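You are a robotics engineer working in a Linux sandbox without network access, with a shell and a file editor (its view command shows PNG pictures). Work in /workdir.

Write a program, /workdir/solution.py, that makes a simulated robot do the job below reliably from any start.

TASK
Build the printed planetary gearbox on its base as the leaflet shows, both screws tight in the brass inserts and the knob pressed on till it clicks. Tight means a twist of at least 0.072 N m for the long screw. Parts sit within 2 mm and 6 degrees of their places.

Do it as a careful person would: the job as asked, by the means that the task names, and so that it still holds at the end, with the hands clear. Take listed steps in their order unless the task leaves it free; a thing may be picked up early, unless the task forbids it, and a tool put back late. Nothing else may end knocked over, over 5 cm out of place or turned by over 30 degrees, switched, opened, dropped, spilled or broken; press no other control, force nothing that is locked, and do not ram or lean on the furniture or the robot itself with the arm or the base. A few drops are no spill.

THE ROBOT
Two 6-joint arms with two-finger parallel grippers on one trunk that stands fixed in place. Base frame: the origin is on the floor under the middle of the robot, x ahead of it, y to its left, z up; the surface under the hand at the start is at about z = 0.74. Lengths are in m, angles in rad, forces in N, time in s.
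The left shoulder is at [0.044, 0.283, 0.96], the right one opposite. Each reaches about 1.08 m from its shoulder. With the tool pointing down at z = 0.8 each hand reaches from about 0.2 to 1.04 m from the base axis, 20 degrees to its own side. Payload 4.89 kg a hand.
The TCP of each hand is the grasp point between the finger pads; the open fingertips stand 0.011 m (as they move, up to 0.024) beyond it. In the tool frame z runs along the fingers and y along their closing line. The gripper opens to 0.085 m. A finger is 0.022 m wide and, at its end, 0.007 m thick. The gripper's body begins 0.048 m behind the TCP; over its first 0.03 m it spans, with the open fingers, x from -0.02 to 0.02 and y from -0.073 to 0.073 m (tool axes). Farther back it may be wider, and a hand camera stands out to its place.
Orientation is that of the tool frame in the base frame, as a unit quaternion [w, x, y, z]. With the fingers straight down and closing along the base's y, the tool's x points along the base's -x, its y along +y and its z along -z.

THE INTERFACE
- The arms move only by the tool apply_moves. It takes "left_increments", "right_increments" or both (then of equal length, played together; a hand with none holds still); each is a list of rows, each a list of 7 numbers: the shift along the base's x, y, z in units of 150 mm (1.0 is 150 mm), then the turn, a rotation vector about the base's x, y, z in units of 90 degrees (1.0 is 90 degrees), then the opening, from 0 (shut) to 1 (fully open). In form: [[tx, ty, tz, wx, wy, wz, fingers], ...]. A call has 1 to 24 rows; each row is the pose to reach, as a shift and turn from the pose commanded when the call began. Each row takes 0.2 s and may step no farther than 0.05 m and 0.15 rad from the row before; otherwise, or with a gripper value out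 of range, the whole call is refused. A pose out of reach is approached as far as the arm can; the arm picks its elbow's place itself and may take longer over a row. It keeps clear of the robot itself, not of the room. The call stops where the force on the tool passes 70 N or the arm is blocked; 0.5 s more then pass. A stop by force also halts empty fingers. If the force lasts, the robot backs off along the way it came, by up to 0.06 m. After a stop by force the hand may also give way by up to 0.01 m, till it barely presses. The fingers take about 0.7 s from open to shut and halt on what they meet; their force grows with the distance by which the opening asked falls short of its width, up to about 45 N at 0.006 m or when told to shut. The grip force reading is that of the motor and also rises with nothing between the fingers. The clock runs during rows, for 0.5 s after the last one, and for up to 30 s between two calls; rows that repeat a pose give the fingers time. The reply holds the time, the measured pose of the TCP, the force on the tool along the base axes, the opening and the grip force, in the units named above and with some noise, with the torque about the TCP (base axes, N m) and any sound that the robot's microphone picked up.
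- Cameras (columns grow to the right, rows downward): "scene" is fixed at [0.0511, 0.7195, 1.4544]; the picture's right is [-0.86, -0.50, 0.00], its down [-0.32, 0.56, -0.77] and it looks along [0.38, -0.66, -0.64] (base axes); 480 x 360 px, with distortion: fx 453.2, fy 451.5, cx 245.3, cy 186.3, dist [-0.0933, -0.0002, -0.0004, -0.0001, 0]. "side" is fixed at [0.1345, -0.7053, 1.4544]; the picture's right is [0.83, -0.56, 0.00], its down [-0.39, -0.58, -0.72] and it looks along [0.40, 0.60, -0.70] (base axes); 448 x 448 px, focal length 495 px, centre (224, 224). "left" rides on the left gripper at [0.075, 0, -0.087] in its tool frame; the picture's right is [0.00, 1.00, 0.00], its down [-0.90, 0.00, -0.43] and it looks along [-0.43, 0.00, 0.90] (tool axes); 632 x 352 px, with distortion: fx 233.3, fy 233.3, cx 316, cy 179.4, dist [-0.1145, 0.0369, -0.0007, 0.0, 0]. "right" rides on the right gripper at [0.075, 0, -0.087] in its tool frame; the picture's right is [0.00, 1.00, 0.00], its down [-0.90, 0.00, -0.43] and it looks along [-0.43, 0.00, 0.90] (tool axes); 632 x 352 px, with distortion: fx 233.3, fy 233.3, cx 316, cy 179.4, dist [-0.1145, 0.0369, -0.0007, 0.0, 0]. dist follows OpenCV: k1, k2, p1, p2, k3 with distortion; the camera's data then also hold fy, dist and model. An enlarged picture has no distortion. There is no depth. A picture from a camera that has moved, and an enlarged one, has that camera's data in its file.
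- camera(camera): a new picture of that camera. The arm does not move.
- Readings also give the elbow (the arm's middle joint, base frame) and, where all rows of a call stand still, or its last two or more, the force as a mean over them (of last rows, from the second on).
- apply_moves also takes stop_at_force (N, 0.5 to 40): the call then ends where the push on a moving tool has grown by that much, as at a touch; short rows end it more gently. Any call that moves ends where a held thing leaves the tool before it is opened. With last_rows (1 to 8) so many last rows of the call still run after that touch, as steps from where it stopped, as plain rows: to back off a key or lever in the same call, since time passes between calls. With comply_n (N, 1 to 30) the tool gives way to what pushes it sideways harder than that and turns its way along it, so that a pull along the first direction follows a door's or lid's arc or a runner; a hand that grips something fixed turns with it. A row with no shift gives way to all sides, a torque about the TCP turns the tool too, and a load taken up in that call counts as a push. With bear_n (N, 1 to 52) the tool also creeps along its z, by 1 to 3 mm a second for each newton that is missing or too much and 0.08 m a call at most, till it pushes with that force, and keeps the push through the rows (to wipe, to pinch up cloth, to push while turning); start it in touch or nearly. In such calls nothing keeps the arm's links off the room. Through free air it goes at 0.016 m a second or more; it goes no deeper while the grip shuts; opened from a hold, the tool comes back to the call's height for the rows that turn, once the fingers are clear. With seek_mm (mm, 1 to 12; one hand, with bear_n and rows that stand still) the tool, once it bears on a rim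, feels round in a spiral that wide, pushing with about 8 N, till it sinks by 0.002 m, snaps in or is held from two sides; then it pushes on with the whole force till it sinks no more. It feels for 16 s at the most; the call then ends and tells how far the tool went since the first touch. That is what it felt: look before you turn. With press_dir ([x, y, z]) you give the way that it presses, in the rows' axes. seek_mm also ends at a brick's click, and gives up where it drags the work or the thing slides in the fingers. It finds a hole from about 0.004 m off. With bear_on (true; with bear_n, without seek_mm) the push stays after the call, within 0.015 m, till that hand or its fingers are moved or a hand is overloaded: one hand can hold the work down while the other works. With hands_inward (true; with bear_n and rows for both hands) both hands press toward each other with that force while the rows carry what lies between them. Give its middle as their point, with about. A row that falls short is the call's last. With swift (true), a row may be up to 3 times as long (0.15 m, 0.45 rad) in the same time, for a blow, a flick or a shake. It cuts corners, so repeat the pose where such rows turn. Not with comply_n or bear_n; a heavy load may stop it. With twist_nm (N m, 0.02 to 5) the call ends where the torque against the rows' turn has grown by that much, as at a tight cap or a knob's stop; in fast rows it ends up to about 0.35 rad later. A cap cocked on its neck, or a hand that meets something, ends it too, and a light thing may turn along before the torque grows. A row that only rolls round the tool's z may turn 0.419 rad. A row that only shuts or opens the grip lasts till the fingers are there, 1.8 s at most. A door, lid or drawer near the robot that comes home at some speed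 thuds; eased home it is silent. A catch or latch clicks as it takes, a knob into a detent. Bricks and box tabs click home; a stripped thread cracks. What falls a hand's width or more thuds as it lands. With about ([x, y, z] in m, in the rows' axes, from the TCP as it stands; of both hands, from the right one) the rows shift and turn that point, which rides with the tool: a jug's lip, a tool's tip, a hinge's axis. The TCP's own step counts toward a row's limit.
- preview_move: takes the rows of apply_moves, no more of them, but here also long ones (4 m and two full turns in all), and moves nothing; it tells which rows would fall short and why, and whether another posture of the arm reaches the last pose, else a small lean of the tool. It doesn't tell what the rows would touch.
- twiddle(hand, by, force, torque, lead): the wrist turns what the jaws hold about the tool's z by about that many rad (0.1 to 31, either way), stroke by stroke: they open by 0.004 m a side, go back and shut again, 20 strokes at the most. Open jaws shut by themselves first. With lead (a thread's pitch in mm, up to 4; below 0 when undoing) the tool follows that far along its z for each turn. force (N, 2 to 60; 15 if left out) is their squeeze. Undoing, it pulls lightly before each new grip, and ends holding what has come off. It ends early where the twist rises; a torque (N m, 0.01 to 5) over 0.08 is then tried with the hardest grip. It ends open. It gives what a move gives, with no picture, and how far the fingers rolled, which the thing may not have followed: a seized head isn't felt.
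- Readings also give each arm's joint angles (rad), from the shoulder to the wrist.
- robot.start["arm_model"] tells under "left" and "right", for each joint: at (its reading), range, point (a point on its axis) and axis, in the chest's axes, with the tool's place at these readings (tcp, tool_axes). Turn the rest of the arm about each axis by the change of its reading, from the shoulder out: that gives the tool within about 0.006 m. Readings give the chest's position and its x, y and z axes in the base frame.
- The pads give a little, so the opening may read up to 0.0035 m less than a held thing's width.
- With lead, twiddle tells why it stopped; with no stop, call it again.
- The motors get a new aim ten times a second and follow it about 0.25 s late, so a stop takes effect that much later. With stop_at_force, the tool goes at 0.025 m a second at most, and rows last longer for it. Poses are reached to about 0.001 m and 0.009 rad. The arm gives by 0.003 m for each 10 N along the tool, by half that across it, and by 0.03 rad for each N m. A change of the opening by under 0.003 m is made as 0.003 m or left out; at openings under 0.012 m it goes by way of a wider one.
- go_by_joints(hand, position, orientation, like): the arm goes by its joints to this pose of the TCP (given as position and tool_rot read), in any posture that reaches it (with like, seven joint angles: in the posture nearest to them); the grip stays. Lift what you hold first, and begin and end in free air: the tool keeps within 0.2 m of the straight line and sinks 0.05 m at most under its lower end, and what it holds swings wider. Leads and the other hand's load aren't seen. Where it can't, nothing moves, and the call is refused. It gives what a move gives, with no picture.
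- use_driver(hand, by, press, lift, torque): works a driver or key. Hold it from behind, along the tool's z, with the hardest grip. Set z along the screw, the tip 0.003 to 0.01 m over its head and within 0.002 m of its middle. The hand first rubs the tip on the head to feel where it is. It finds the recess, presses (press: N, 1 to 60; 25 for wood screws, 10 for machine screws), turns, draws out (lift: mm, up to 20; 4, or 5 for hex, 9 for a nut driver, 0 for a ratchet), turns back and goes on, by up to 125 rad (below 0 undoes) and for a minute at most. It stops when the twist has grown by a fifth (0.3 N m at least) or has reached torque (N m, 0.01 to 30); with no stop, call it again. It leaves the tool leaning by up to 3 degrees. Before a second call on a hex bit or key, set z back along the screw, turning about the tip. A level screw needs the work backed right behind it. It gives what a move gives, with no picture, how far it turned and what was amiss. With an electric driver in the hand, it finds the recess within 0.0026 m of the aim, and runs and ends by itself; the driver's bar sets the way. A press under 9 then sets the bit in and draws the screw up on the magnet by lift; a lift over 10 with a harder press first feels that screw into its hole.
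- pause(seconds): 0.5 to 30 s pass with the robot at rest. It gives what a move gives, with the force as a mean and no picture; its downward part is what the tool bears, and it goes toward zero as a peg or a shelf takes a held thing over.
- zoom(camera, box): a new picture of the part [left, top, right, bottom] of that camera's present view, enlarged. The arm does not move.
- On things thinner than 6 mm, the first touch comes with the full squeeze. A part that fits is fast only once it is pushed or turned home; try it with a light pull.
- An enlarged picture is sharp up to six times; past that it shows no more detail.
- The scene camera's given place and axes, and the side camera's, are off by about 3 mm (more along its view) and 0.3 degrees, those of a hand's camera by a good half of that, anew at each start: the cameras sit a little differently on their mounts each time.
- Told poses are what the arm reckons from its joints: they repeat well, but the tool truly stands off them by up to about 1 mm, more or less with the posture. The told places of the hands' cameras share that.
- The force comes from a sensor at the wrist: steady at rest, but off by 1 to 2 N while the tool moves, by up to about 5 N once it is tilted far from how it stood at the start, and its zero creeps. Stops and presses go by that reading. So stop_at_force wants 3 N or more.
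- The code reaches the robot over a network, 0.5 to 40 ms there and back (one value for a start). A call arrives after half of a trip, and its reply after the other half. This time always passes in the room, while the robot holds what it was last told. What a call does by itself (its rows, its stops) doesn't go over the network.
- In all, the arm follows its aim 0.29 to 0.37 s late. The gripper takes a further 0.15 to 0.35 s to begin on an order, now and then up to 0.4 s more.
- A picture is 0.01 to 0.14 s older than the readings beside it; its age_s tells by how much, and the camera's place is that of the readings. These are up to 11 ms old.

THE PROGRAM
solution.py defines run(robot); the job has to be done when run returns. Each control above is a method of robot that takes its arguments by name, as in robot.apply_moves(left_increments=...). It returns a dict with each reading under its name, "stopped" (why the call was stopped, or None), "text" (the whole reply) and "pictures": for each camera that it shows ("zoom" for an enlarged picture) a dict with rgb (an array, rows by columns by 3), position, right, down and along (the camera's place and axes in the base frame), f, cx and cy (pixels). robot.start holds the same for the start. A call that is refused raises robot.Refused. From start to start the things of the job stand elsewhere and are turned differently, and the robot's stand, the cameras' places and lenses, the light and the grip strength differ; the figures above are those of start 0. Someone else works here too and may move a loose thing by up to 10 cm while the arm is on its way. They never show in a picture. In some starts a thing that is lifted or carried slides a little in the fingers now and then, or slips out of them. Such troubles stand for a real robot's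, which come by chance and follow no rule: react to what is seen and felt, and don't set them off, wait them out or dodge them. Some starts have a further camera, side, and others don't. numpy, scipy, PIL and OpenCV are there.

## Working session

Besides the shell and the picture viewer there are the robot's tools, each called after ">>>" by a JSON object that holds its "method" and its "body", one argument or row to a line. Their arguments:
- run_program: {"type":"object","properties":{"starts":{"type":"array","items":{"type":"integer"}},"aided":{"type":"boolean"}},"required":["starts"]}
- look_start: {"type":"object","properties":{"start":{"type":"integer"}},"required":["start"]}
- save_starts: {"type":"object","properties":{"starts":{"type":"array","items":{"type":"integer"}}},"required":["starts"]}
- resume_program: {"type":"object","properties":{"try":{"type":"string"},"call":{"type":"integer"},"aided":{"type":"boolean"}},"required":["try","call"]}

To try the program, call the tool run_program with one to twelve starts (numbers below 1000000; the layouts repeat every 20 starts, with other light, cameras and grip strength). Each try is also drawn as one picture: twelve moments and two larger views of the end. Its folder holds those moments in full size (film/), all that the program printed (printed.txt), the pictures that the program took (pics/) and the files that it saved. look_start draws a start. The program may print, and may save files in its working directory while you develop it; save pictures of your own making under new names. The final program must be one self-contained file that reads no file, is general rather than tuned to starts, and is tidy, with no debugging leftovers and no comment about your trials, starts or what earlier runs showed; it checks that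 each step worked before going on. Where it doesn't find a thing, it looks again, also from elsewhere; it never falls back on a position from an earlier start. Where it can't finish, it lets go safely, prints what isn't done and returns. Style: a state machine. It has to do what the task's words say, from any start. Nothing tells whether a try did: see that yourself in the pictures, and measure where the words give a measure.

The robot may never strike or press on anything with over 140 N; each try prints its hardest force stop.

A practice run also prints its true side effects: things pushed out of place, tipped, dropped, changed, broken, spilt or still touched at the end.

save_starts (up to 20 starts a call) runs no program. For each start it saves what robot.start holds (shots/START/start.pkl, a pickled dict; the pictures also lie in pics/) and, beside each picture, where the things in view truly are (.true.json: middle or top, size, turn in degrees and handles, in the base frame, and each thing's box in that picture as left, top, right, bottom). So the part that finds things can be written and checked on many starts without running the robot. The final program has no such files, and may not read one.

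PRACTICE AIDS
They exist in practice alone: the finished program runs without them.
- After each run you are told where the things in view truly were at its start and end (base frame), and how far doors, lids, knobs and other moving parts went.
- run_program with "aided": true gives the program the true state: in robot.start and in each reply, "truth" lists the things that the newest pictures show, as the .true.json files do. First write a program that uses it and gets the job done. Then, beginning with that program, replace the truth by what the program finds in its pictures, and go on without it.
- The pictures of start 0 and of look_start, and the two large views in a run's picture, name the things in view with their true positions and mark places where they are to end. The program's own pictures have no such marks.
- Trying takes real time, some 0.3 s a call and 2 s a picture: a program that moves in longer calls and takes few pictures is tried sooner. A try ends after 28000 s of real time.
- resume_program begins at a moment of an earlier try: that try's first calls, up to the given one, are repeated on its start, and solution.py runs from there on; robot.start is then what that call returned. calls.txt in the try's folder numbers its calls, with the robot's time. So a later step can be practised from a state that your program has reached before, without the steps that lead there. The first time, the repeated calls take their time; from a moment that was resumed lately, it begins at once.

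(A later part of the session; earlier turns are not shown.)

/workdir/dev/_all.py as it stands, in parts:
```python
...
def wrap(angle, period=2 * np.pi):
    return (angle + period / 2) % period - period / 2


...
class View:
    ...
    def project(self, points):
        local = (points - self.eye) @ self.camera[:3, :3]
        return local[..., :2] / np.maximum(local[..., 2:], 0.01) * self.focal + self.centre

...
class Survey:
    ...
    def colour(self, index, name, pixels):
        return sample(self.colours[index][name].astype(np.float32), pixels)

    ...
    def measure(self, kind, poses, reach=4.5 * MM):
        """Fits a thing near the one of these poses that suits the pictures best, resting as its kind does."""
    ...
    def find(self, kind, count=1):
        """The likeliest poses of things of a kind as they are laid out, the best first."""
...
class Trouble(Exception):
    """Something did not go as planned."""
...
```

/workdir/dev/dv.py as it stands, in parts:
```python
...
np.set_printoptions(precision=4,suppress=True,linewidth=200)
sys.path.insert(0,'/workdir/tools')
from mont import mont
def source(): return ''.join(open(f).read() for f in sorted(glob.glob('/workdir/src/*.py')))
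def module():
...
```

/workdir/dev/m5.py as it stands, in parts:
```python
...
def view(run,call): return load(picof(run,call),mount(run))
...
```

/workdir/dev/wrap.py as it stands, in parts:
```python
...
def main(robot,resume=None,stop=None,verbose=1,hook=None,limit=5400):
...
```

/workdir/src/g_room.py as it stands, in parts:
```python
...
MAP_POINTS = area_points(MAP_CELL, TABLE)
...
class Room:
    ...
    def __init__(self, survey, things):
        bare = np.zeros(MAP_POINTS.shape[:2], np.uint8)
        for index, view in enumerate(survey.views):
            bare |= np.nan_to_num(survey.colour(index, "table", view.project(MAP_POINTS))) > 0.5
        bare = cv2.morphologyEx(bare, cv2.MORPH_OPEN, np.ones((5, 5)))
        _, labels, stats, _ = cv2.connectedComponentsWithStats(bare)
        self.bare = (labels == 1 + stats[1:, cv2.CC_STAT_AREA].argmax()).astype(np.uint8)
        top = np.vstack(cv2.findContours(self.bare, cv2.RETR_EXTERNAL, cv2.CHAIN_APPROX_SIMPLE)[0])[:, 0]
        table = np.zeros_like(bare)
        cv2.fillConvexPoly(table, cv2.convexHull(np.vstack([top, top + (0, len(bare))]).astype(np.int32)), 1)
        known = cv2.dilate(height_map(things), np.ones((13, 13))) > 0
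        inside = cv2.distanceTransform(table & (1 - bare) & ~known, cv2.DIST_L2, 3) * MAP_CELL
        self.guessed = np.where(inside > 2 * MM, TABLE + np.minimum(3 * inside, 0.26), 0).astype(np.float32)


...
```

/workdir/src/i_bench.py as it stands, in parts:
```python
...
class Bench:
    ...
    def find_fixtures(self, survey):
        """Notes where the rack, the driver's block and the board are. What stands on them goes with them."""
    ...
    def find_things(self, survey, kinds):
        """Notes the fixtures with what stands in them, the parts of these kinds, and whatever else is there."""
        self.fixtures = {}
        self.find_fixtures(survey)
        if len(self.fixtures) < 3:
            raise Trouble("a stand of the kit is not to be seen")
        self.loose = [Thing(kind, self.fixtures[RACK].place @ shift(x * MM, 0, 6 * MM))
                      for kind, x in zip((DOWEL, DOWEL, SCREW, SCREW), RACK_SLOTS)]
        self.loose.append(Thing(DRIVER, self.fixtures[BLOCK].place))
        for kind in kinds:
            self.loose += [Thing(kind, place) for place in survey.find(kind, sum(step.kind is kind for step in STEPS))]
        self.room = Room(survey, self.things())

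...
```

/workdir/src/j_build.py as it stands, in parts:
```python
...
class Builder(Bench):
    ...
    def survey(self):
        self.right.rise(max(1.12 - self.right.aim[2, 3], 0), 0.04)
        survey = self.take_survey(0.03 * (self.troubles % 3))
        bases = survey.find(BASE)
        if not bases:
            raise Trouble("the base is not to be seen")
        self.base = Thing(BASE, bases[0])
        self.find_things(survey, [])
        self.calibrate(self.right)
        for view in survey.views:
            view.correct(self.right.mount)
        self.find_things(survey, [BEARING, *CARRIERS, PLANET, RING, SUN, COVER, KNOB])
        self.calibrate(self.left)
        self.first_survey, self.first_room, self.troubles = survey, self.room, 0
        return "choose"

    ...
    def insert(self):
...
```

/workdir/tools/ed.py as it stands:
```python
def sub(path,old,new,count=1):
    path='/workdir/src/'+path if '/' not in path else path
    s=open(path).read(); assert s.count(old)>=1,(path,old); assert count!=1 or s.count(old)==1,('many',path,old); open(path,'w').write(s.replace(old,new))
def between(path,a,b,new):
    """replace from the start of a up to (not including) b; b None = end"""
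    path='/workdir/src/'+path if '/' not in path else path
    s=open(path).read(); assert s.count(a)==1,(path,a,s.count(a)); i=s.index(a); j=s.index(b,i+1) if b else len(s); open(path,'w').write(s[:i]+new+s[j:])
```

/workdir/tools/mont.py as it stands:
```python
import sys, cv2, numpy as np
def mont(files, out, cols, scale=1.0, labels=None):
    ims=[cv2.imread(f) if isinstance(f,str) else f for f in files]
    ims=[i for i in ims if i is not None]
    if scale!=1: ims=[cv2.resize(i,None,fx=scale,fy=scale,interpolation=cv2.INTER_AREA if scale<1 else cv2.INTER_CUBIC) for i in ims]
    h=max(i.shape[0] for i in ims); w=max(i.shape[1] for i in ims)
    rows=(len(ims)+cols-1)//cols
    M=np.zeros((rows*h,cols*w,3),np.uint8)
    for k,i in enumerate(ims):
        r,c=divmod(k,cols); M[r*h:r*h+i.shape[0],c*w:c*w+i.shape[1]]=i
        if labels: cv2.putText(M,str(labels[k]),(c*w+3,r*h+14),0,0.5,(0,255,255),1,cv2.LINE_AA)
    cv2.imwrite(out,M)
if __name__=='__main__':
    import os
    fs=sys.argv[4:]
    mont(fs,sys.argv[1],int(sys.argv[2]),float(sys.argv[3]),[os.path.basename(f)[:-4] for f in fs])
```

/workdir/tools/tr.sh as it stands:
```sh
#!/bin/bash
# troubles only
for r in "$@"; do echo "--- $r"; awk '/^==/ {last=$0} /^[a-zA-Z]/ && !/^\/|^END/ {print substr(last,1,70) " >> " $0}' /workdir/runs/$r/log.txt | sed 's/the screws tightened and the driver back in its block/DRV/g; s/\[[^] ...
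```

```bash
cd /workdir && python3 -m cProfile -o /tmp/prof.out dev/fake.py 022_start44 fresh | tail -1; python3 - <<'EOF'
import pstats
p=pstats.Stats('/tmp/prof.out'); p.sort_stats('cumulative'); 
import io,sys
s=io.StringIO(); p.stream=s; p.print_stats(45); print('\n'.join(l[:150] for l in s.getvalue().split('\n') if '_all.py' in l or 'remap' in l or 'filter2D' in l))
EOF
grep "^== \|plan\|^[a-zA-Z]" /tmp/fake/022_start44/log.txt | tail -32 | cut -c1-150
```

```text
END index 20 calls 483 real 101 cpu 102 mem 281 
        1    0.010    0.010  101.403  101.403 /workdir/dev/_all.py:1399(run)
        1    0.001    0.001   84.566   84.566 /workdir/dev/_all.py:1410(survey)
       15    0.016    0.001   77.998    5.200 /workdir/dev/_all.py:694(find)
        2    0.006    0.003   71.500   35.750 /workdir/dev/_all.py:1211(find_things)
      146    0.007    0.000   68.696    0.471 /workdir/dev/_all.py:682(measure)
      144    0.009    0.000   51.733    0.359 /workdir/dev/_all.py:425(best_of)
      144    2.959    0.021   51.715    0.359 /workdir/dev/_all.py:403(scan)
    17189    1.017    0.000   36.333    0.002 /workdir/dev/_all.py:373(edges)
        2    0.011    0.005   24.922   12.461 /workdir/dev/_all.py:1191(find_fixtures)
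    17189    2.241    0.000   19.785    0.001 /workdir/dev/_all.py:159(edges)
    35546    6.662    0.000   18.906    0.001 /workdir/dev/_all.py:175(hides)
      144    0.001    0.000   16.615    0.115 /workdir/dev/_all.py:445(best_fit)
      354    0.001    0.000   16.611    0.047 /workdir/dev/_all.py:689(<genexpr>)
      210    1.241    0.006   16.586    0.079 /workdir/dev/_all.py:449(fit)
       15    0.367    0.024   13.006    0.867 /workdir/dev/_all.py:657(spots)
    18357    0.555    0.000   11.580    0.001 /workdir/dev/_all.py:365(shows)
     3534    0.725    0.000   10.166    0.003 /workdir/dev/_all.py:383(match)
   107937    8.989    0.000    8.989    0.000 /workdir/dev/_all.py:357(project)
    16665    2.492    0.000    8.623    0.001 /workdir/dev/_all.py:317(contrast)
       59    0.066    0.001    7.713    0.131 /workdir/dev/_all.py:1437(best_grasp)
       21    0.004    0.000    6.581    0.313 /workdir/dev/_all.py:1459(choose)
    30132    0.679    0.000    6.434    0.000 /workdir/dev/_all.py:309(sample)
      312    6.260    0.020    6.260    0.020 {filter2D}
     2919    0.015    0.000    5.503    0.002 /workdir/dev/_all.py:1031(cramp)
       22    0.003    0.000    5.057    0.230 /workdir/dev/_all.py:1596(carry)
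     5657    0.787    0.000    4.749    0.001 /workdir/dev/_all.py:823(arm_points)
     4041    0.057    0.000    4.295    0.001 /workdir/dev/_all.py:838(body_points)
     5657    2.125    0.000    4.064    0.001 /workdir/dev/_all.py:1018(gap)
     2800    0.027    0.000    4.062    0.001 /workdir/dev/_all.py:1455(<genexpr>)
       20    0.051    0.003    3.879    0.194 /workdir/dev/_all.py:1552(best_goal)
    30132    3.796    0.000    3.796    0.000 {remap}
    plan right [ 359.15 -355.60  828.49] yaw   14.9 tilt  0.0 part [ 359.15 -355.60  746.00] yaw  -90.1 tilt  0.0
== pick [screw 2] call 378 t=558 real 99 cpu 100
== carry [screw 2] call 387 t=569 real 100 cpu 100
== insert [screw 2] call 390 t=573 real 100 cpu 101
== release [screw 2] call 394 t=587 real 100 cpu 101
== check [screw 2] call 396 t=590 real 100 cpu 101
== choose [the screws tightened and the driver back in its block] call 398 t=591 real 100 cpu 101
    plan right [ 456.33 -429.49  942.37] yaw   64.2 tilt  0.0 part [ 456.33 -429.49  740.00] yaw   64.2 tilt  0.0
== pick [the screws tightened and the driver back in its block] call 398 t=591 real 100 cpu 101
== carry [the screws tightened and the driver back in its block] call 408 t=606 real 100 cpu 101
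== steady [the screws tightened and the driver back in its block] call 408 t=606 real 100 cpu 101
== drive [the screws tightened and the driver back in its block] call 415 t=622 real 100 cpu 101
== carry [the screws tightened and the driver back in its block] call 423 t=630 real 100 cpu 101
== drive [the screws tightened and the driver back in its block] call 423 t=630 real 100 cpu 101
== carry [the screws tightened and the driver back in its block] call 435 t=649 real 101 cpu 101
== insert [the screws tightened and the driver back in its block] call 439 t=651 real 101 cpu 101
== release [the screws tightened and the driver back in its block] call 444 t=667 real 101 cpu 101
== check [the screws tightened and the driver back in its block] call 446 t=669 real 101 cpu 101
== check_screws [the screws tightened and the driver back in its block] call 448 t=671 real 101 cpu 101
== choose [the knob] call 458 t=678 real 101 cpu 102
    plan right [ 344.06 -479.68  773.84] yaw   15.0 tilt  0.0 part [ 344.06 -479.68  740.00] yaw    0.0 tilt  0.0
== pick [the knob] call 458 t=678 real 101 cpu 102
== carry [the knob] call 467 t=689 real 101 cpu 102
== insert [the knob] call 470 t=695 real 101 cpu 102
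== release [the knob] call 473 t=702 real 101 cpu 102
== press [the knob] call 475 t=705 real 101 cpu 102
== check [the knob] call 480 t=716 real 101 cpu 102
== choose [the knob] call 482 t=717 real 101 cpu 102
== finish [the knob] call 482 t=717 real 101 cpu 102
== report [the knob] call 483 t=722 real 101 cpu 102
The gearbox is built.
END index 20 calls 483 real 101 cpu 102 mem 281 
```

```bash
cd /workdir && python3 - <<'EOF'
import sys; sys.path.insert(0,'/workdir/tools')
from ed import *
sub('i_bench.py','''        """Notes the fixtures with what stands in them, the parts of these kinds, and whatever else is there."""
        self.fixtures = {}
        self.find_fixtures(survey)
        if len(self.fixtures) < 3:
            raise Trouble("a stand of the kit is not to be seen")
''','''        """Notes what stands in the fixtures, the parts of these kinds, and whatever else is there."""
        for kind, fixture in self.fixtures.items():
            fixture.place = survey.measure(kind, [fixture.place]).place
''')
sub('j_build.py','''        bases = survey.find(BASE)
        if not bases:
            raise Trouble("the base is not to be seen")
''','''        bases, self.fixtures = survey.find(BASE), {}
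        self.find_fixtures(survey)
        if not bases or len(self.fixtures) < 3:
            raise Trouble("the base or a stand of the kit is not to be seen")
''')
sub('g_room.py','''            bare |= np.nan_to_num(survey.colour(index, "table", view.project(MAP_POINTS))) > 0.5
''','''            pixels = np.array([view.project(row) for row in MAP_POINTS], np.float32)
            bare |= survey.colour(index, "table", pixels) > 0.5
''')
EOF
free -m; nproc; cat solution.py; python3 dev/fake.py 022_start51 fresh; grep "^[a-zA-Z]" /tmp/fake/022_start51/log.txt
```

```text
               total        used        free      shared  buff/cache   available
Mem:            3984         366        2596          13        1259        3618
Swap:              0           0           0
2
import sys; sys.path.insert(0,'/workdir/dev')
import wrap
def run(robot): wrap.main(robot)
END index 20 calls 484 real 75 cpu 76 mem 271 
The gearbox is built.
END index 20 calls 484 real 75 cpu 76 mem 271 
```

```bash
cd /workdir && python3 - <<'EOF'
import sys; sys.path.insert(0,'/workdir/tools')
from ed import *
sub('/workdir/dev/dv.py',"glob.glob('/workdir/src/*.py')","glob.glob(os.environ.get('SRC','/workdir/src')+'/*.py')")
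EOF
cat > tools/snap.sh <<'EOF'
#!/bin/bash
# snap.sh NAME [main-args]: freeze src and point solution.py (dev wrapper) at it
rm -rf /workdir/dev/snap/$1; mkdir -p /workdir/dev/snap/$1; cp /workdir/src/*.py /workdir/dev/snap/$1/
cat /workdir/src/*.py > /workdir/dev/snap/$1.txt
cat > /workdir/solution.py <<EOT
import sys, os; sys.path.insert(0,'/workdir/dev'); os.environ['SRC']='/workdir/dev/snap/$1'
import wrap
def run(robot): ${2:-wrap.main(robot)}
EOT
EOF
chmod +x tools/snap.sh; tools/snap.sh 023; cat solution.py
```

```text
import sys, os; sys.path.insert(0,'/workdir/dev'); os.environ['SRC']='/workdir/dev/snap/023'
import wrap
def run(robot): wrap.main(robot)
```

>>> {"method": "run_program", "body": {
  "starts": [69,70,72,73,74,75,76,77,78,79]
}}

```text
start 69: the program ran to its end; ended at 1218 s after 629 calls; force stops 0; side effects: none; picture: runs/023_start69/film.png
truly, at the start (base frame, m): gearbox base middle [0.384, -0.131, 0.755], turned -82.0 degrees; planet gear middle [0.404, 0.071, 0.749], turned 84.0 degrees; planet gear middle [0.545, -0.128, 0.746], turned -100.0 degrees; planet gear middle [0.441, -0.019, 0.746], turned -56.0 degrees; planet gear middle [0.312, -0.03, 0.746], turned -46.0 degrees; planet gear middle [0.247, 0.25, 0.746], turned -131.0 degrees; planet gear middle [0.301, 0.225, 0.746], turned -44.0 degrees; ball bearing middle [0.323, 0.023, 0.756], turned -86.0 degrees; ball bearing middle [0.378, 0.026, 0.756], turned -86.0 degrees; output carrier middle [0.27, -0.449, 0.757], turned -179.0 degrees; middle carrier middle [0.27, -0.283, 0.756], turned -21.0 degrees; sun gear middle [0.289, -0.104, 0.761], turned 124.0 degrees; dowel pin middle [0.383, -0.25, 0.785], turned -97.0 degrees; dowel pin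 middle [0.379, -0.284, 0.785], turned -97.0 degrees; ring gear middle [0.56, -0.051, 0.752], turned -43.0 degrees; ring gear middle [0.516, 0.104, 0.752], turned -140.0 degrees
truly, at the end (base frame, m): gearbox base middle [0.387, -0.133, 0.755], turned -80.0 degrees; planet gear middle [0.39, -0.147, 0.808], turned -11.0 degrees; planet gear middle [0.39, -0.118, 0.787], turned -53.0 degrees; planet gear middle [0.372, -0.137, 0.787], turned -47.0 degrees; planet gear middle [0.398, -0.143, 0.787], turned 68.0 degrees; planet gear middle [0.372, -0.128, 0.808], turned -160.0 degrees; planet gear middle [0.398, -0.122, 0.808], turned -10.0 degrees; ball bearing middle [0.387, -0.133, 0.825], turned -91.0 degrees; ball bearing middle [0.387, -0.133, 0.769], turned -85.0 degrees; output carrier middle [0.387, -0.132, 0.774], turned -162.0 degrees; middle carrier middle [0.387, -0.132, 0.797], turned -78.0 degrees; sun gear middle [0.387, -0.133, 0.823], turned 109.0 degrees; dowel pin middle [0.361, -0.115, 0.789], turned -93.0 degrees; dowel pin middle [0.413, -0.151, 0.789], turned -114.0 degrees; ring gear middle [0.386, -0.133, 0.806], turned 10.0 degrees; ring gear middle [0.387, -0.133, 0.782], turned -170.0 degrees
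END index 20 calls 628 real 4304 cpu 137 mem 308

start 70: the program ran to its end; ended at 1209 s after 611 calls; force stops 0; side effects: none; picture: runs/023_start70/film.png
truly, at the start (base frame, m): gearbox base middle [0.435, 0.02, 0.755], turned -178.0 degrees; planet gear middle [0.371, 0.322, 0.746], turned 119.0 degrees; planet gear middle [0.315, 0.246, 0.752], turned -108.0 degrees; planet gear middle [0.344, 0.012, 0.746], turned 47.0 degrees; planet gear middle [0.243, 0.09, 0.746], turned 118.0 degrees; planet gear middle [0.518, 0.123, 0.746], turned -146.0 degrees; planet gear middle [0.434, 0.192, 0.746], turned 54.0 degrees; ball bearing middle [0.302, 0.107, 0.756], turned -90.0 degrees; ball bearing middle [0.358, 0.107, 0.756], turned -90.0 degrees; output carrier middle [0.268, -0.075, 0.757], turned 58.0 degrees; middle carrier middle [0.283, -0.362, 0.756], turned -80.0 degrees; sun gear middle [0.385, -0.095, 0.761], turned 162.0 degrees; ring gear middle [0.513, 0.235, 0.752], turned -125.0 degrees; ring gear middle [0.26, 0.309, 0.752], turned -174.0 degrees; gearbox cover middle [0.438, -0.206, 0.754], turned -70.0 degrees; input knob middle [0.531, -0.126, 0.751], turned -107.0 degrees
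truly, at the end (base frame, m): gearbox base middle [0.438, 0.018, 0.755], turned -178.0 degrees; planet gear middle [0.423, 0.017, 0.808], turned -166.0 degrees; planet gear middle [0.447, 0.006, 0.808], turned 165.0 degrees; planet gear middle [0.444, 0.032, 0.808], turned 93.0 degrees; planet gear middle [0.423, 0.02, 0.787], turned 149.0 degrees; planet gear middle [0.447, 0.031, 0.787], turned 93.0 degrees; planet gear middle [0.445, 0.005, 0.787], turned 2.0 degrees; ball bearing middle [0.438, 0.019, 0.769], turned -94.0 degrees; ball bearing middle [0.439, 0.018, 0.825], turned -91.0 degrees; output carrier middle [0.438, 0.019, 0.774], turned 56.0 degrees; middle carrier middle [0.438, 0.019, 0.797], turned -54.0 degrees; sun gear middle [0.439, 0.018, 0.823], turned 155.0 degrees; dowel pin middle [0.46, 0.042, 0.789], turned -99.0 degrees; dowel pin middle [0.417, -0.005, 0.789], turned -77.0 degrees; ring gear middle [0.438, 0.019, 0.782], turned -87.0 degrees; ring gear middle [0.438, 0.018, 0.806], turned -178.0 degrees
END index 20 calls 611 real 4570 cpu 105 mem 285

start 72: the program ran to its end; ended at 1107 s after 578 calls; force stops 0; side effects: none; picture: runs/023_start72/film.png
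truly, at the start (base frame, m): gearbox base middle [0.554, -0.147, 0.755], turned 174.0 degrees; planet gear middle [0.281, -0.034, 0.746], turned 97.0 degrees; planet gear middle [0.53, -0.013, 0.746], turned -114.0 degrees; planet gear middle [0.357, -0.108, 0.746], turned -176.0 degrees; planet gear middle [0.267, -0.147, 0.746], turned 32.0 degrees; planet gear middle [0.344, -0.201, 0.746], turned -101.0 degrees; planet gear middle [0.494, 0.203, 0.746], turned -38.0 degrees; ball bearing middle [0.352, 0.007, 0.756], turned -90.0 degrees; ball bearing middle [0.408, 0.007, 0.756], turned -90.0 degrees; output carrier middle [0.403, -0.448, 0.757], turned 155.0 degrees; middle carrier middle [0.423, -0.112, 0.756], turned -87.0 degrees; sun gear middle [0.28, -0.422, 0.761], turned -141.0 degrees; dowel pin middle [0.41, -0.25, 0.785], turned -90.0 degrees; dowel pin middle [0.41, -0.285, 0.785], turned -90.0 degrees; ring gear middle [0.495, 0.084, 0.752], turned 43.0 degrees; ring gear middle [0.602, 0.18, 0.752], turned -77.0 degrees
truly, at the end (base frame, m): gearbox base middle [0.555, -0.148, 0.755], turned 173.0 degrees; planet gear middle [0.542, -0.14, 0.787], turned 54.0 degrees; planet gear middle [0.568, -0.14, 0.787], turned -93.0 degrees; planet gear middle [0.569, -0.143, 0.808], turned -165.0 degrees; planet gear middle [0.543, -0.138, 0.808], turned -47.0 degrees; planet gear middle [0.552, -0.162, 0.808], turned -136.0 degrees; planet gear middle [0.555, -0.163, 0.787], turned 24.0 degrees; ball bearing middle [0.555, -0.147, 0.825], turned -90.0 degrees; ball bearing middle [0.555, -0.148, 0.769], turned -92.0 degrees; output carrier middle [0.555, -0.148, 0.774], turned 149.0 degrees; middle carrier middle [0.555, -0.148, 0.797], turned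 -101.0 degrees; sun gear middle [0.555, -0.147, 0.823], turned -139.0 degrees; dowel pin middle [0.53, -0.167, 0.789], turned -85.0 degrees; dowel pin middle [0.58, -0.128, 0.789], turned -108.0 degrees; ring gear middle [0.555, -0.147, 0.806], turned -7.0 degrees; ring gear middle [0.555, -0.148, 0.782], turned -97.0 degrees
END index 20 calls 578 real 3477 cpu 99 mem 277

start 73: the program ran to its end; ended at 1115 s after 578 calls; force stops 0; side effects: none; picture: runs/023_start73/film.png
truly, at the start (base frame, m): gearbox base middle [0.462, -0.021, 0.755], turned -5.0 degrees; planet gear middle [0.23, 0.094, 0.746], turned -46.0 degrees; planet gear middle [0.348, -0.105, 0.746], turned 136.0 degrees; planet gear middle [0.489, -0.118, 0.746], turned 32.0 degrees; planet gear middle [0.518, 0.222, 0.746], turned 153.0 degrees; planet gear middle [0.557, -0.174, 0.746], turned 80.0 degrees; planet gear middle [0.494, 0.097, 0.746], turned -101.0 degrees; ball bearing middle [0.301, 0.01, 0.756], turned -84.0 degrees; ball bearing middle [0.357, 0.016, 0.756], turned -84.0 degrees; output carrier middle [0.252, -0.392, 0.757], turned -2.0 degrees; middle carrier middle [0.323, -0.44, 0.756], turned -46.0 degrees; sun gear middle [0.219, -0.305, 0.761], turned -30.0 degrees; dowel pin middle [0.386, -0.236, 0.785], turned -93.0 degrees; dowel pin middle [0.385, -0.271, 0.785], turned -93.0 degrees; ring gear middle [0.287, -0.122, 0.752], turned 1.0 degrees; ring gear middle [0.604, 0.154, 0.752], turned -112.0 degrees
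truly, at the end (base frame, m): gearbox base middle [0.463, -0.019, 0.755], turned -6.0 degrees; planet gear middle [0.473, -0.007, 0.808], turned 128.0 degrees; planet gear middle [0.449, -0.018, 0.808], turned 64.0 degrees; planet gear middle [0.457, -0.032, 0.787], turned -157.0 degrees; planet gear middle [0.479, -0.019, 0.787], turned 53.0 degrees; planet gear middle [0.47, -0.032, 0.808], turned -178.0 degrees; ball bearing middle [0.464, -0.019, 0.769], turned -89.0 degrees; ball bearing middle [0.464, -0.019, 0.825], turned -100.0 degrees; output carrier middle [0.464, -0.019, 0.774], turned 3.0 degrees; middle carrier middle [0.464, -0.019, 0.797], turned -65.0 degrees; sun gear middle [0.464, -0.019, 0.823], turned 3.0 degrees; dowel pin middle [0.439, -0.039, 0.789], turned -85.0 degrees; dowel pin middle [0.488, 0.001, 0.789], turned -75.0 degrees; ring gear middle [0.464, -0.019, 0.782], turned -6.0 degrees; ring gear middle [0.463, -0.019, 0.806], turned -96.0 degrees; gearbox cover middle [0.464, -0.019, 0.822], turned -96.0 degrees
END index 20 calls 577 real 4185 cpu 98 mem 287

start 74: the program ran to its end; ended at 1596 s after 692 calls; force stops 0; side effects: none; picture: runs/023_start74/film.png
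truly, at the start (base frame, m): gearbox base middle [0.402, 0.06, 0.755], turned 15.0 degrees; planet gear middle [0.514, 0.405, 0.746], turned -20.0 degrees; planet gear middle [0.631, 0.108, 0.746], turned 126.0 degrees; planet gear middle [0.664, 0.15, 0.746], turned -112.0 degrees; planet gear middle [0.53, 0.038, 0.746], turned 128.0 degrees; planet gear middle [0.322, 0.307, 0.746], turned -112.0 degrees; planet gear middle [0.551, 0.128, 0.746], turned 109.0 degrees; ball bearing middle [0.402, 0.157, 0.756], turned -90.0 degrees; ball bearing middle [0.458, 0.157, 0.756], turned -90.0 degrees; output carrier middle [0.406, -0.061, 0.757], turned 167.0 degrees; middle carrier middle [0.618, 0.027, 0.756], turned 124.0 degrees; sun gear middle [0.331, -0.161, 0.761], turned -106.0 degrees; dowel pin middle [0.471, -0.138, 0.785], turned -89.0 degrees; dowel pin middle [0.471, -0.173, 0.785], turned -89.0 degrees; ring gear middle [0.645, 0.3, 0.752], turned 137.0 degrees; ring gear middle [0.547, 0.266, 0.752], turned -80.0 degrees
truly, at the end (base frame, m): gearbox base middle [0.402, 0.06, 0.755], turned 15.0 degrees; planet gear middle [0.514, 0.405, 0.746], turned -20.0 degrees; planet gear middle [0.546, 0.093, 0.746], turned 169.0 degrees; planet gear middle [0.405, 0.046, 0.787], turned -32.0 degrees; planet gear middle [0.412, 0.071, 0.787], turned 145.0 degrees; planet gear middle [0.484, -0.036, 0.746], turned -120.0 degrees; planet gear middle [0.387, 0.065, 0.787], turned 112.0 degrees; ball bearing middle [0.402, 0.06, 0.769], turned -90.0 degrees; ball bearing middle [0.458, 0.157, 0.756], turned -90.0 degrees; output carrier middle [0.402, 0.06, 0.774], turned 164.0 degrees; middle carrier middle [0.618, 0.027, 0.756], turned 124.0 degrees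; sun gear middle [0.331, -0.161, 0.761], turned -106.0 degrees; dowel pin middle [0.448, -0.002, 0.748], turned -25.0 degrees; dowel pin middle [0.471, -0.173, 0.785], turned -89.0 degrees; ring gear middle [0.645, 0.3, 0.752], turned 137.0 degrees; ring gear middle [0.547, 0.266, 0.752], turned -80.0 degrees
END index 5 calls 692 real 2822 cpu 510 mem 364

start 75: the program ran to its end; ended at 978 s after 533 calls; force stops 0; side effects: none; picture: runs/023_start75/film.png
truly, at the start (base frame, m): gearbox base middle [0.414, -0.178, 0.755], turned -104.0 degrees; planet gear middle [0.491, -0.06, 0.746], turned 75.0 degrees; planet gear middle [0.428, 0.043, 0.746], turned 77.0 degrees; planet gear middle [0.47, 0.012, 0.746], turned -28.0 degrees; planet gear middle [0.224, -0.023, 0.746], turned -169.0 degrees; planet gear middle [0.464, 0.081, 0.746], turned -175.0 degrees; planet gear middle [0.403, -0.077, 0.746], turned -106.0 degrees; ball bearing middle [0.29, -0.014, 0.756], turned -94.0 degrees; ball bearing middle [0.346, -0.018, 0.756], turned -94.0 degrees; output carrier middle [0.268, -0.495, 0.757], turned 159.0 degrees; middle carrier middle [0.552, -0.295, 0.756], turned 136.0 degrees; sun gear middle [0.45, -0.453, 0.761], turned -40.0 degrees; dowel pin middle [0.38, -0.306, 0.785], turned -87.0 degrees; dowel pin middle [0.382, -0.341, 0.785], turned -87.0 degrees; ring gear middle [0.544, -0.185, 0.752], turned 40.0 degrees; ring gear middle [0.271, -0.113, 0.752], turned -150.0 degrees
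truly, at the end (base frame, m): gearbox base middle [0.417, -0.179, 0.755], turned -105.0 degrees; planet gear middle [0.403, -0.174, 0.787], turned 69.0 degrees; planet gear middle [0.43, -0.186, 0.808], turned -32.0 degrees; planet gear middle [0.42, -0.193, 0.787], turned -114.0 degrees; planet gear middle [0.417, -0.164, 0.808], turned 149.0 degrees; planet gear middle [0.429, -0.169, 0.787], turned -141.0 degrees; planet gear middle [0.405, -0.187, 0.808], turned -93.0 degrees; ball bearing middle [0.417, -0.179, 0.825], turned -126.0 degrees; ball bearing middle [0.417, -0.178, 0.769], turned -93.0 degrees; output carrier middle [0.417, -0.178, 0.774], turned 161.0 degrees; middle carrier middle [0.417, -0.179, 0.797], turned 92.0 degrees; sun gear middle [0.417, -0.179, 0.823], turned -70.0 degrees; dowel pin middle [0.401, -0.151, 0.789], turned -93.0 degrees; dowel pin middle [0.433, -0.206, 0.789], turned -73.0 degrees; ring gear middle [0.417, -0.179, 0.806], turned -14.0 degrees; ring gear middle [0.417, -0.179, 0.782], turned -104.0 degrees
END index 20 calls 533 real 3214 cpu 92 mem 281

start 76: the program ran to its end; ended at 1204 s after 583 calls; force stops 0; side effects: gear tools power is still touched; picture: runs/023_start76/film.png
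truly, at the start (base frame, m): gearbox base middle [0.498, -0.016, 0.755], turned 52.0 degrees; planet gear middle [0.45, 0.092, 0.746], turned -90.0 degrees; planet gear middle [0.41, 0.096, 0.746], turned -86.0 degrees; planet gear middle [0.308, 0.157, 0.746], turned 126.0 degrees; planet gear middle [0.446, -0.16, 0.746], turned 113.0 degrees; planet gear middle [0.332, -0.194, 0.746], turned -107.0 degrees; planet gear middle [0.248, 0.151, 0.746], turned 30.0 degrees; ball bearing middle [0.255, -0.086, 0.756], turned -86.0 degrees; ball bearing middle [0.311, -0.082, 0.756], turned -86.0 degrees; output carrier middle [0.549, -0.434, 0.757], turned 12.0 degrees; middle carrier middle [0.232, -0.315, 0.756], turned -90.0 degrees; sun gear middle [0.487, -0.359, 0.761], turned -73.0 degrees; dowel pin middle [0.377, -0.293, 0.785], turned -99.0 degrees; dowel pin middle [0.372, -0.328, 0.785], turned -99.0 degrees; ring gear middle [0.259, -0.178, 0.752], turned -78.0 degrees; ring gear middle [0.521, 0.155, 0.752], turned 7.0 degrees
truly, at the end (base frame, m): gearbox base middle [0.5, -0.015, 0.755], turned 52.0 degrees; planet gear middle [0.49, -0.004, 0.787], turned -95.0 degrees; planet gear middle [0.489, -0.026, 0.808], turned -122.0 degrees; planet gear middle [0.514, -0.019, 0.808], turned 133.0 degrees; planet gear middle [0.496, -0.03, 0.787], turned 176.0 degrees; planet gear middle [0.495, -0.001, 0.808], turned -18.0 degrees; planet gear middle [0.515, -0.012, 0.787], turned 26.0 degrees; ball bearing middle [0.5, -0.016, 0.825], turned -79.0 degrees; ball bearing middle [0.5, -0.016, 0.769], turned -86.0 degrees; output carrier middle [0.5, -0.016, 0.774], turned 13.0 degrees; middle carrier middle [0.499, -0.015, 0.797], turned -15.0 degrees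; sun gear middle [0.5, -0.016, 0.823], turned -81.0 degrees; dowel pin middle [0.496, 0.016, 0.789], turned -93.0 degrees; dowel pin middle [0.504, -0.047, 0.789], turned -116.0 degrees; ring gear middle [0.5, -0.015, 0.782], turned -128.0 degrees; ring gear middle [0.5, -0.015, 0.806], turned 52.0 degrees
END index 18 calls 583 real 5404 cpu 106 mem 278

start 77: the program ran to its end; ended at 923 s after 492 calls; force stops 0; side effects: gear tools power is still touched; picture: runs/023_start77/film.png
truly, at the start (base frame, m): gearbox base middle [0.417, -0.054, 0.755], turned -169.0 degrees; planet gear middle [0.567, -0.063, 0.746], turned 90.0 degrees; planet gear middle [0.521, 0.16, 0.746], turned -144.0 degrees; planet gear middle [0.367, 0.33, 0.746], turned -5.0 degrees; planet gear middle [0.447, 0.044, 0.746], turned -27.0 degrees; planet gear middle [0.321, 0.209, 0.746], turned 139.0 degrees; planet gear middle [0.336, 0.093, 0.746], turned 160.0 degrees; ball bearing middle [0.402, 0.107, 0.756], turned -90.0 degrees; ball bearing middle [0.458, 0.107, 0.756], turned -90.0 degrees; output carrier middle [0.456, -0.375, 0.757], turned -72.0 degrees; middle carrier middle [0.641, 0.013, 0.756], turned 68.0 degrees; sun gear middle [0.349, -0.321, 0.761], turned -47.0 degrees; dowel pin middle [0.435, -0.147, 0.785], turned -88.0 degrees; dowel pin middle [0.436, -0.182, 0.785], turned -88.0 degrees; ring gear middle [0.61, 0.104, 0.752], turned -11.0 degrees; ring gear middle [0.545, 0.297, 0.752], turned -102.0 degrees
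truly, at the end (base frame, m): gearbox base middle [0.414, -0.058, 0.755], turned -173.0 degrees; planet gear middle [0.425, -0.048, 0.787], turned 132.0 degrees; planet gear middle [0.4, -0.053, 0.787], turned -170.0 degrees; planet gear middle [0.427, -0.066, 0.808], turned -24.0 degrees; planet gear middle [0.417, -0.073, 0.787], turned -113.0 degrees; planet gear middle [0.401, -0.065, 0.808], turned 160.0 degrees; planet gear middle [0.414, -0.043, 0.808], turned 160.0 degrees; ball bearing middle [0.413, -0.058, 0.825], turned -88.0 degrees; ball bearing middle [0.414, -0.058, 0.769], turned -98.0 degrees; output carrier middle [0.414, -0.058, 0.774], turned -77.0 degrees; middle carrier middle [0.414, -0.058, 0.797], turned 88.0 degrees; sun gear middle [0.414, -0.058, 0.823], turned -28.0 degrees; dowel pin middle [0.434, -0.033, 0.789], turned -93.0 degrees; dowel pin middle [0.394, -0.083, 0.789], turned -92.0 degrees; ring gear middle [0.414, -0.057, 0.782], turned 7.0 degrees; ring gear middle [0.413, -0.058, 0.806], turned -173.0 degrees
END index 18 calls 491 real 3053 cpu 92 mem 281

start 78: the program ran to its end; ended at 1008 s after 543 calls; force stops 0; side effects: none; picture: runs/023_start78/film.png
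truly, at the start (base frame, m): gearbox base middle [0.49, -0.07, 0.755], turned -90.0 degrees; planet gear middle [0.635, -0.061, 0.746], turned 3.0 degrees; planet gear middle [0.495, 0.026, 0.746], turned -126.0 degrees; planet gear middle [0.558, 0.072, 0.746], turned -101.0 degrees; planet gear middle [0.333, 0.014, 0.746], turned -172.0 degrees; planet gear middle [0.682, -0.088, 0.746], turned -83.0 degrees; planet gear middle [0.326, -0.036, 0.746], turned -6.0 degrees; ball bearing middle [0.402, 0.057, 0.756], turned -90.0 degrees; ball bearing middle [0.458, 0.057, 0.756], turned -90.0 degrees; output carrier middle [0.647, -0.355, 0.757], turned -155.0 degrees; middle carrier middle [0.578, -0.129, 0.756], turned -47.0 degrees; sun gear middle [0.698, -0.146, 0.761], turned 92.0 degrees; dowel pin middle [0.436, -0.17, 0.785], turned -76.0 degrees; dowel pin middle [0.445, -0.204, 0.785], turned -76.0 degrees; ring gear middle [0.645, 0.056, 0.752], turned -147.0 degrees; ring gear middle [0.569, 0.246, 0.752], turned -172.0 degrees
truly, at the end (base frame, m): gearbox base middle [0.49, -0.068, 0.755], turned -89.0 degrees; planet gear middle [0.501, -0.078, 0.787], turned -47.0 degrees; planet gear middle [0.497, -0.081, 0.808], turned -131.0 degrees; planet gear middle [0.494, -0.053, 0.787], turned -14.0 degrees; planet gear middle [0.476, -0.072, 0.787], turned -158.0 degrees; planet gear middle [0.475, -0.067, 0.808], turned -37.0 degrees; planet gear middle [0.498, -0.055, 0.808], turned -11.0 degrees; ball bearing middle [0.49, -0.068, 0.825], turned -101.0 degrees; ball bearing middle [0.49, -0.068, 0.769], turned -75.0 degrees; output carrier middle [0.49, -0.068, 0.774], turned -165.0 degrees; middle carrier middle [0.49, -0.067, 0.797],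 turned -62.0 degrees; sun gear middle [0.49, -0.068, 0.823], turned 79.0 degrees; dowel pin middle [0.467, -0.046, 0.789], turned -78.0 degrees; dowel pin middle [0.513, -0.09, 0.789], turned -78.0 degrees; ring gear middle [0.49, -0.068, 0.806], turned -180.0 degrees; ring gear middle [0.49, -0.068, 0.782], turned -180.0 degrees
END index 20 calls 543 real 3084 cpu 104 mem 284

start 79: the program ran to its end; ended at 2008 s after 794 calls; force stops 1, the hardest at 70 N; side effects: none; picture: runs/023_start79/film.png
truly, at the start (base frame, m): gearbox base middle [0.423, 0.017, 0.755], turned 173.0 degrees; planet gear middle [0.395, 0.146, 0.752], turned -25.0 degrees; planet gear middle [0.284, 0.12, 0.746], turned 161.0 degrees; planet gear middle [0.471, 0.168, 0.746], turned -99.0 degrees; planet gear middle [0.273, -0.046, 0.746], turned 49.0 degrees; planet gear middle [0.489, 0.272, 0.746], turned -156.0 degrees; planet gear middle [0.533, -0.043, 0.746], turned 144.0 degrees; ball bearing middle [0.352, 0.107, 0.756], turned -90.0 degrees; ball bearing middle [0.408, 0.107, 0.756], turned -90.0 degrees; output carrier middle [0.42, -0.171, 0.757], turned -138.0 degrees; middle carrier middle [0.432, -0.26, 0.756], turned -10.0 degrees; sun gear middle [0.622, -0.147, 0.761], turned 54.0 degrees; dowel pin middle [0.353, -0.148, 0.785], turned -100.0 degrees; dowel pin middle [0.347, -0.183, 0.785], turned -100.0 degrees; ring gear middle [0.588, 0.134, 0.752], turned 173.0 degrees; ring gear middle [0.563, 0.259, 0.752], turned 113.0 degrees
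truly, at the end (base frame, m): gearbox base middle [0.422, 0.017, 0.755], turned 173.0 degrees; planet gear middle [0.434, 0.008, 0.808], turned 101.0 degrees; planet gear middle [0.408, 0.012, 0.808], turned -169.0 degrees; planet gear middle [0.412, 0.006, 0.787], turned -36.0 degrees; planet gear middle [0.437, 0.013, 0.787], turned -127.0 degrees; planet gear middle [0.424, 0.032, 0.808], turned -140.0 degrees; planet gear middle [0.418, 0.032, 0.787], turned 84.0 degrees; ball bearing middle [0.422, 0.017, 0.769], turned -89.0 degrees; ball bearing middle [0.422, 0.017, 0.825], turned -90.0 degrees; output carrier middle [0.422, 0.017, 0.774], turned -135.0 degrees; middle carrier middle [0.422, 0.018, 0.797], turned -38.0 degrees; sun gear middle [0.422, 0.017, 0.823], turned 49.0 degrees; dowel pin middle [0.397, -0.003, 0.789], turned -105.0 degrees; dowel pin middle [0.447, 0.037, 0.789], turned -105.0 degrees; ring gear middle [0.422, 0.017, 0.806], turned 83.0 degrees; ring gear middle [0.422, 0.017, 0.782], turned 83.0 degrees
END index 20 calls 793 real 5223 cpu 892 mem 368
```

```bash
cd /workdir && tools/tr.sh 023_start69 023_start70 023_start72 023_start73 023_start74 023_start75 023_start76 023_start77 023_start78 023_start79 | cut -c1-140
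```

```text
--- 023_start69
== pick call 70 t=172 >> the output carrier: the hand did not get to its place
== pick call 309 t=583 >> planet 3 of stage 2: it does not lie as it seemed to
== carry call 346 t=645 >> the upper ring: the gearbox is not where it was
== insert call 357 t=667 >> the upper ring: it does not go in
== drive call  >> DRV: the controller broke the call off; the robot may have moved
== pick call 593 t=1156 >> the knob: the fingers met something
== report call 628 t=1218 >> The gearbox is built.
--- 023_start70
== insert call 321 t=600 >> the upper ring: it does not go in
== insert call 340 t=646 >> the upper ring: it does not go in
== insert call 355 t=685 >> the upper ring: it does not go in
== report call 611 t=1209 >> The gearbox is built.
--- 023_start72
== insert call 335 t=610 >> the upper ring: it does not go in
== report call 578 t=1107 >> The gearbox is built.
--- 023_start73
== carry call 121 t=254 >> planet 2 of stage 1: it slipped out of the fingers
== drive call  >> DRV: the controller broke the call off; the robot may have moved
== report call 577 t=1115 >> The gearbox is built.
--- 023_start74
== insert call 139 t=272 >> planet 3 of stage 1: it does not go in
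== insert call 159 t=316 >> planet 3 of stage 1: it does not go in
== insert call 174 t=354 >> planet 3 of stage 1: it does not go in
== carry call 201 t=416 >> planet 3 of stage 1: it slipped out of the fingers
== carry call 268 t=544 >> dowel 1: it slipped out of the fingers
== search call 271 t=550 >> dowel 1: it is not to be seen
== search call 332 t=700 >> dowel 1: it is not to be seen
== search call 370 t=792 >> dowel 1: it is not to be seen
== search call 431 t=948 >> dowel 1: it is not to be seen
== search call 492 t=1102 >> dowel 1: it is not to be seen
== search call 530 t=1190 >> dowel 1: it is not to be seen
== search call 591 t=1349 >> dowel 1: it is not to be seen
== search call 652 t=1501 >> dowel 1: it is not to be seen
== report call 692 t=1596 >> Not done: dowel 1; dowel 2; the lower ring; the middle carrier; planet 1 of stage 2; planet 2 of stage 2; plane
--- 023_start75
== report call 533 t=978 >> The gearbox is built.
--- 023_start76
== insert call 312 t=572 >> the upper ring: it does not go in
== drive call  >> DRV: the driver did not run the screw tight
== drive call  >> DRV: the driver did not run the screw tight
== insert call >> DRV: it does not go in
== insert call >> DRV: it does not go in
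== insert call >> stopped as asked
--- 023_start77
== drive call  >> DRV: the controller broke the call off; the robot may have moved
== recover cal >> DRV: the hand did not get to its place
== recover cal >> DRV: the hand did not get to its place
== recover cal >> DRV: the hand did not get to its place
== recover cal >> DRV: the hand did not get to its place
== recover cal >> DRV: the hand did not get to its place
== recover cal >> DRV: the hand did not get to its place
== recover cal >> DRV: the hand did not get to its place
== recover cal >> DRV: the hand did not get to its place
== give_up cal >> DRV: the hand did not get to its place
== give_up cal >> DRV: the hand did not get to its place
== give_up cal >> DRV: the hand did not get to its place
== give_up cal >> DRV: the hand did not get to its place
== report call >> Not done: DRV; the knob
--- 023_start78
== report call 543 t=1008 >> The gearbox is built.
--- 023_start79
== pick call 201 t=375 >> the lower ring: the fingers did not close on it
== pick call 4 >> DRV: it is not where it was
== search call >> DRV: it is not to be seen
== drive call  >> DRV: the controller broke the call off; the robot may have moved
== drive call  >> DRV: it is not clear how it sits in the fingers
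== drive call  >> DRV: it is not clear how it sits in the fingers
== insert call >> DRV: it does not go in
== report call 793 t=2008 >> The gearbox is built.
```

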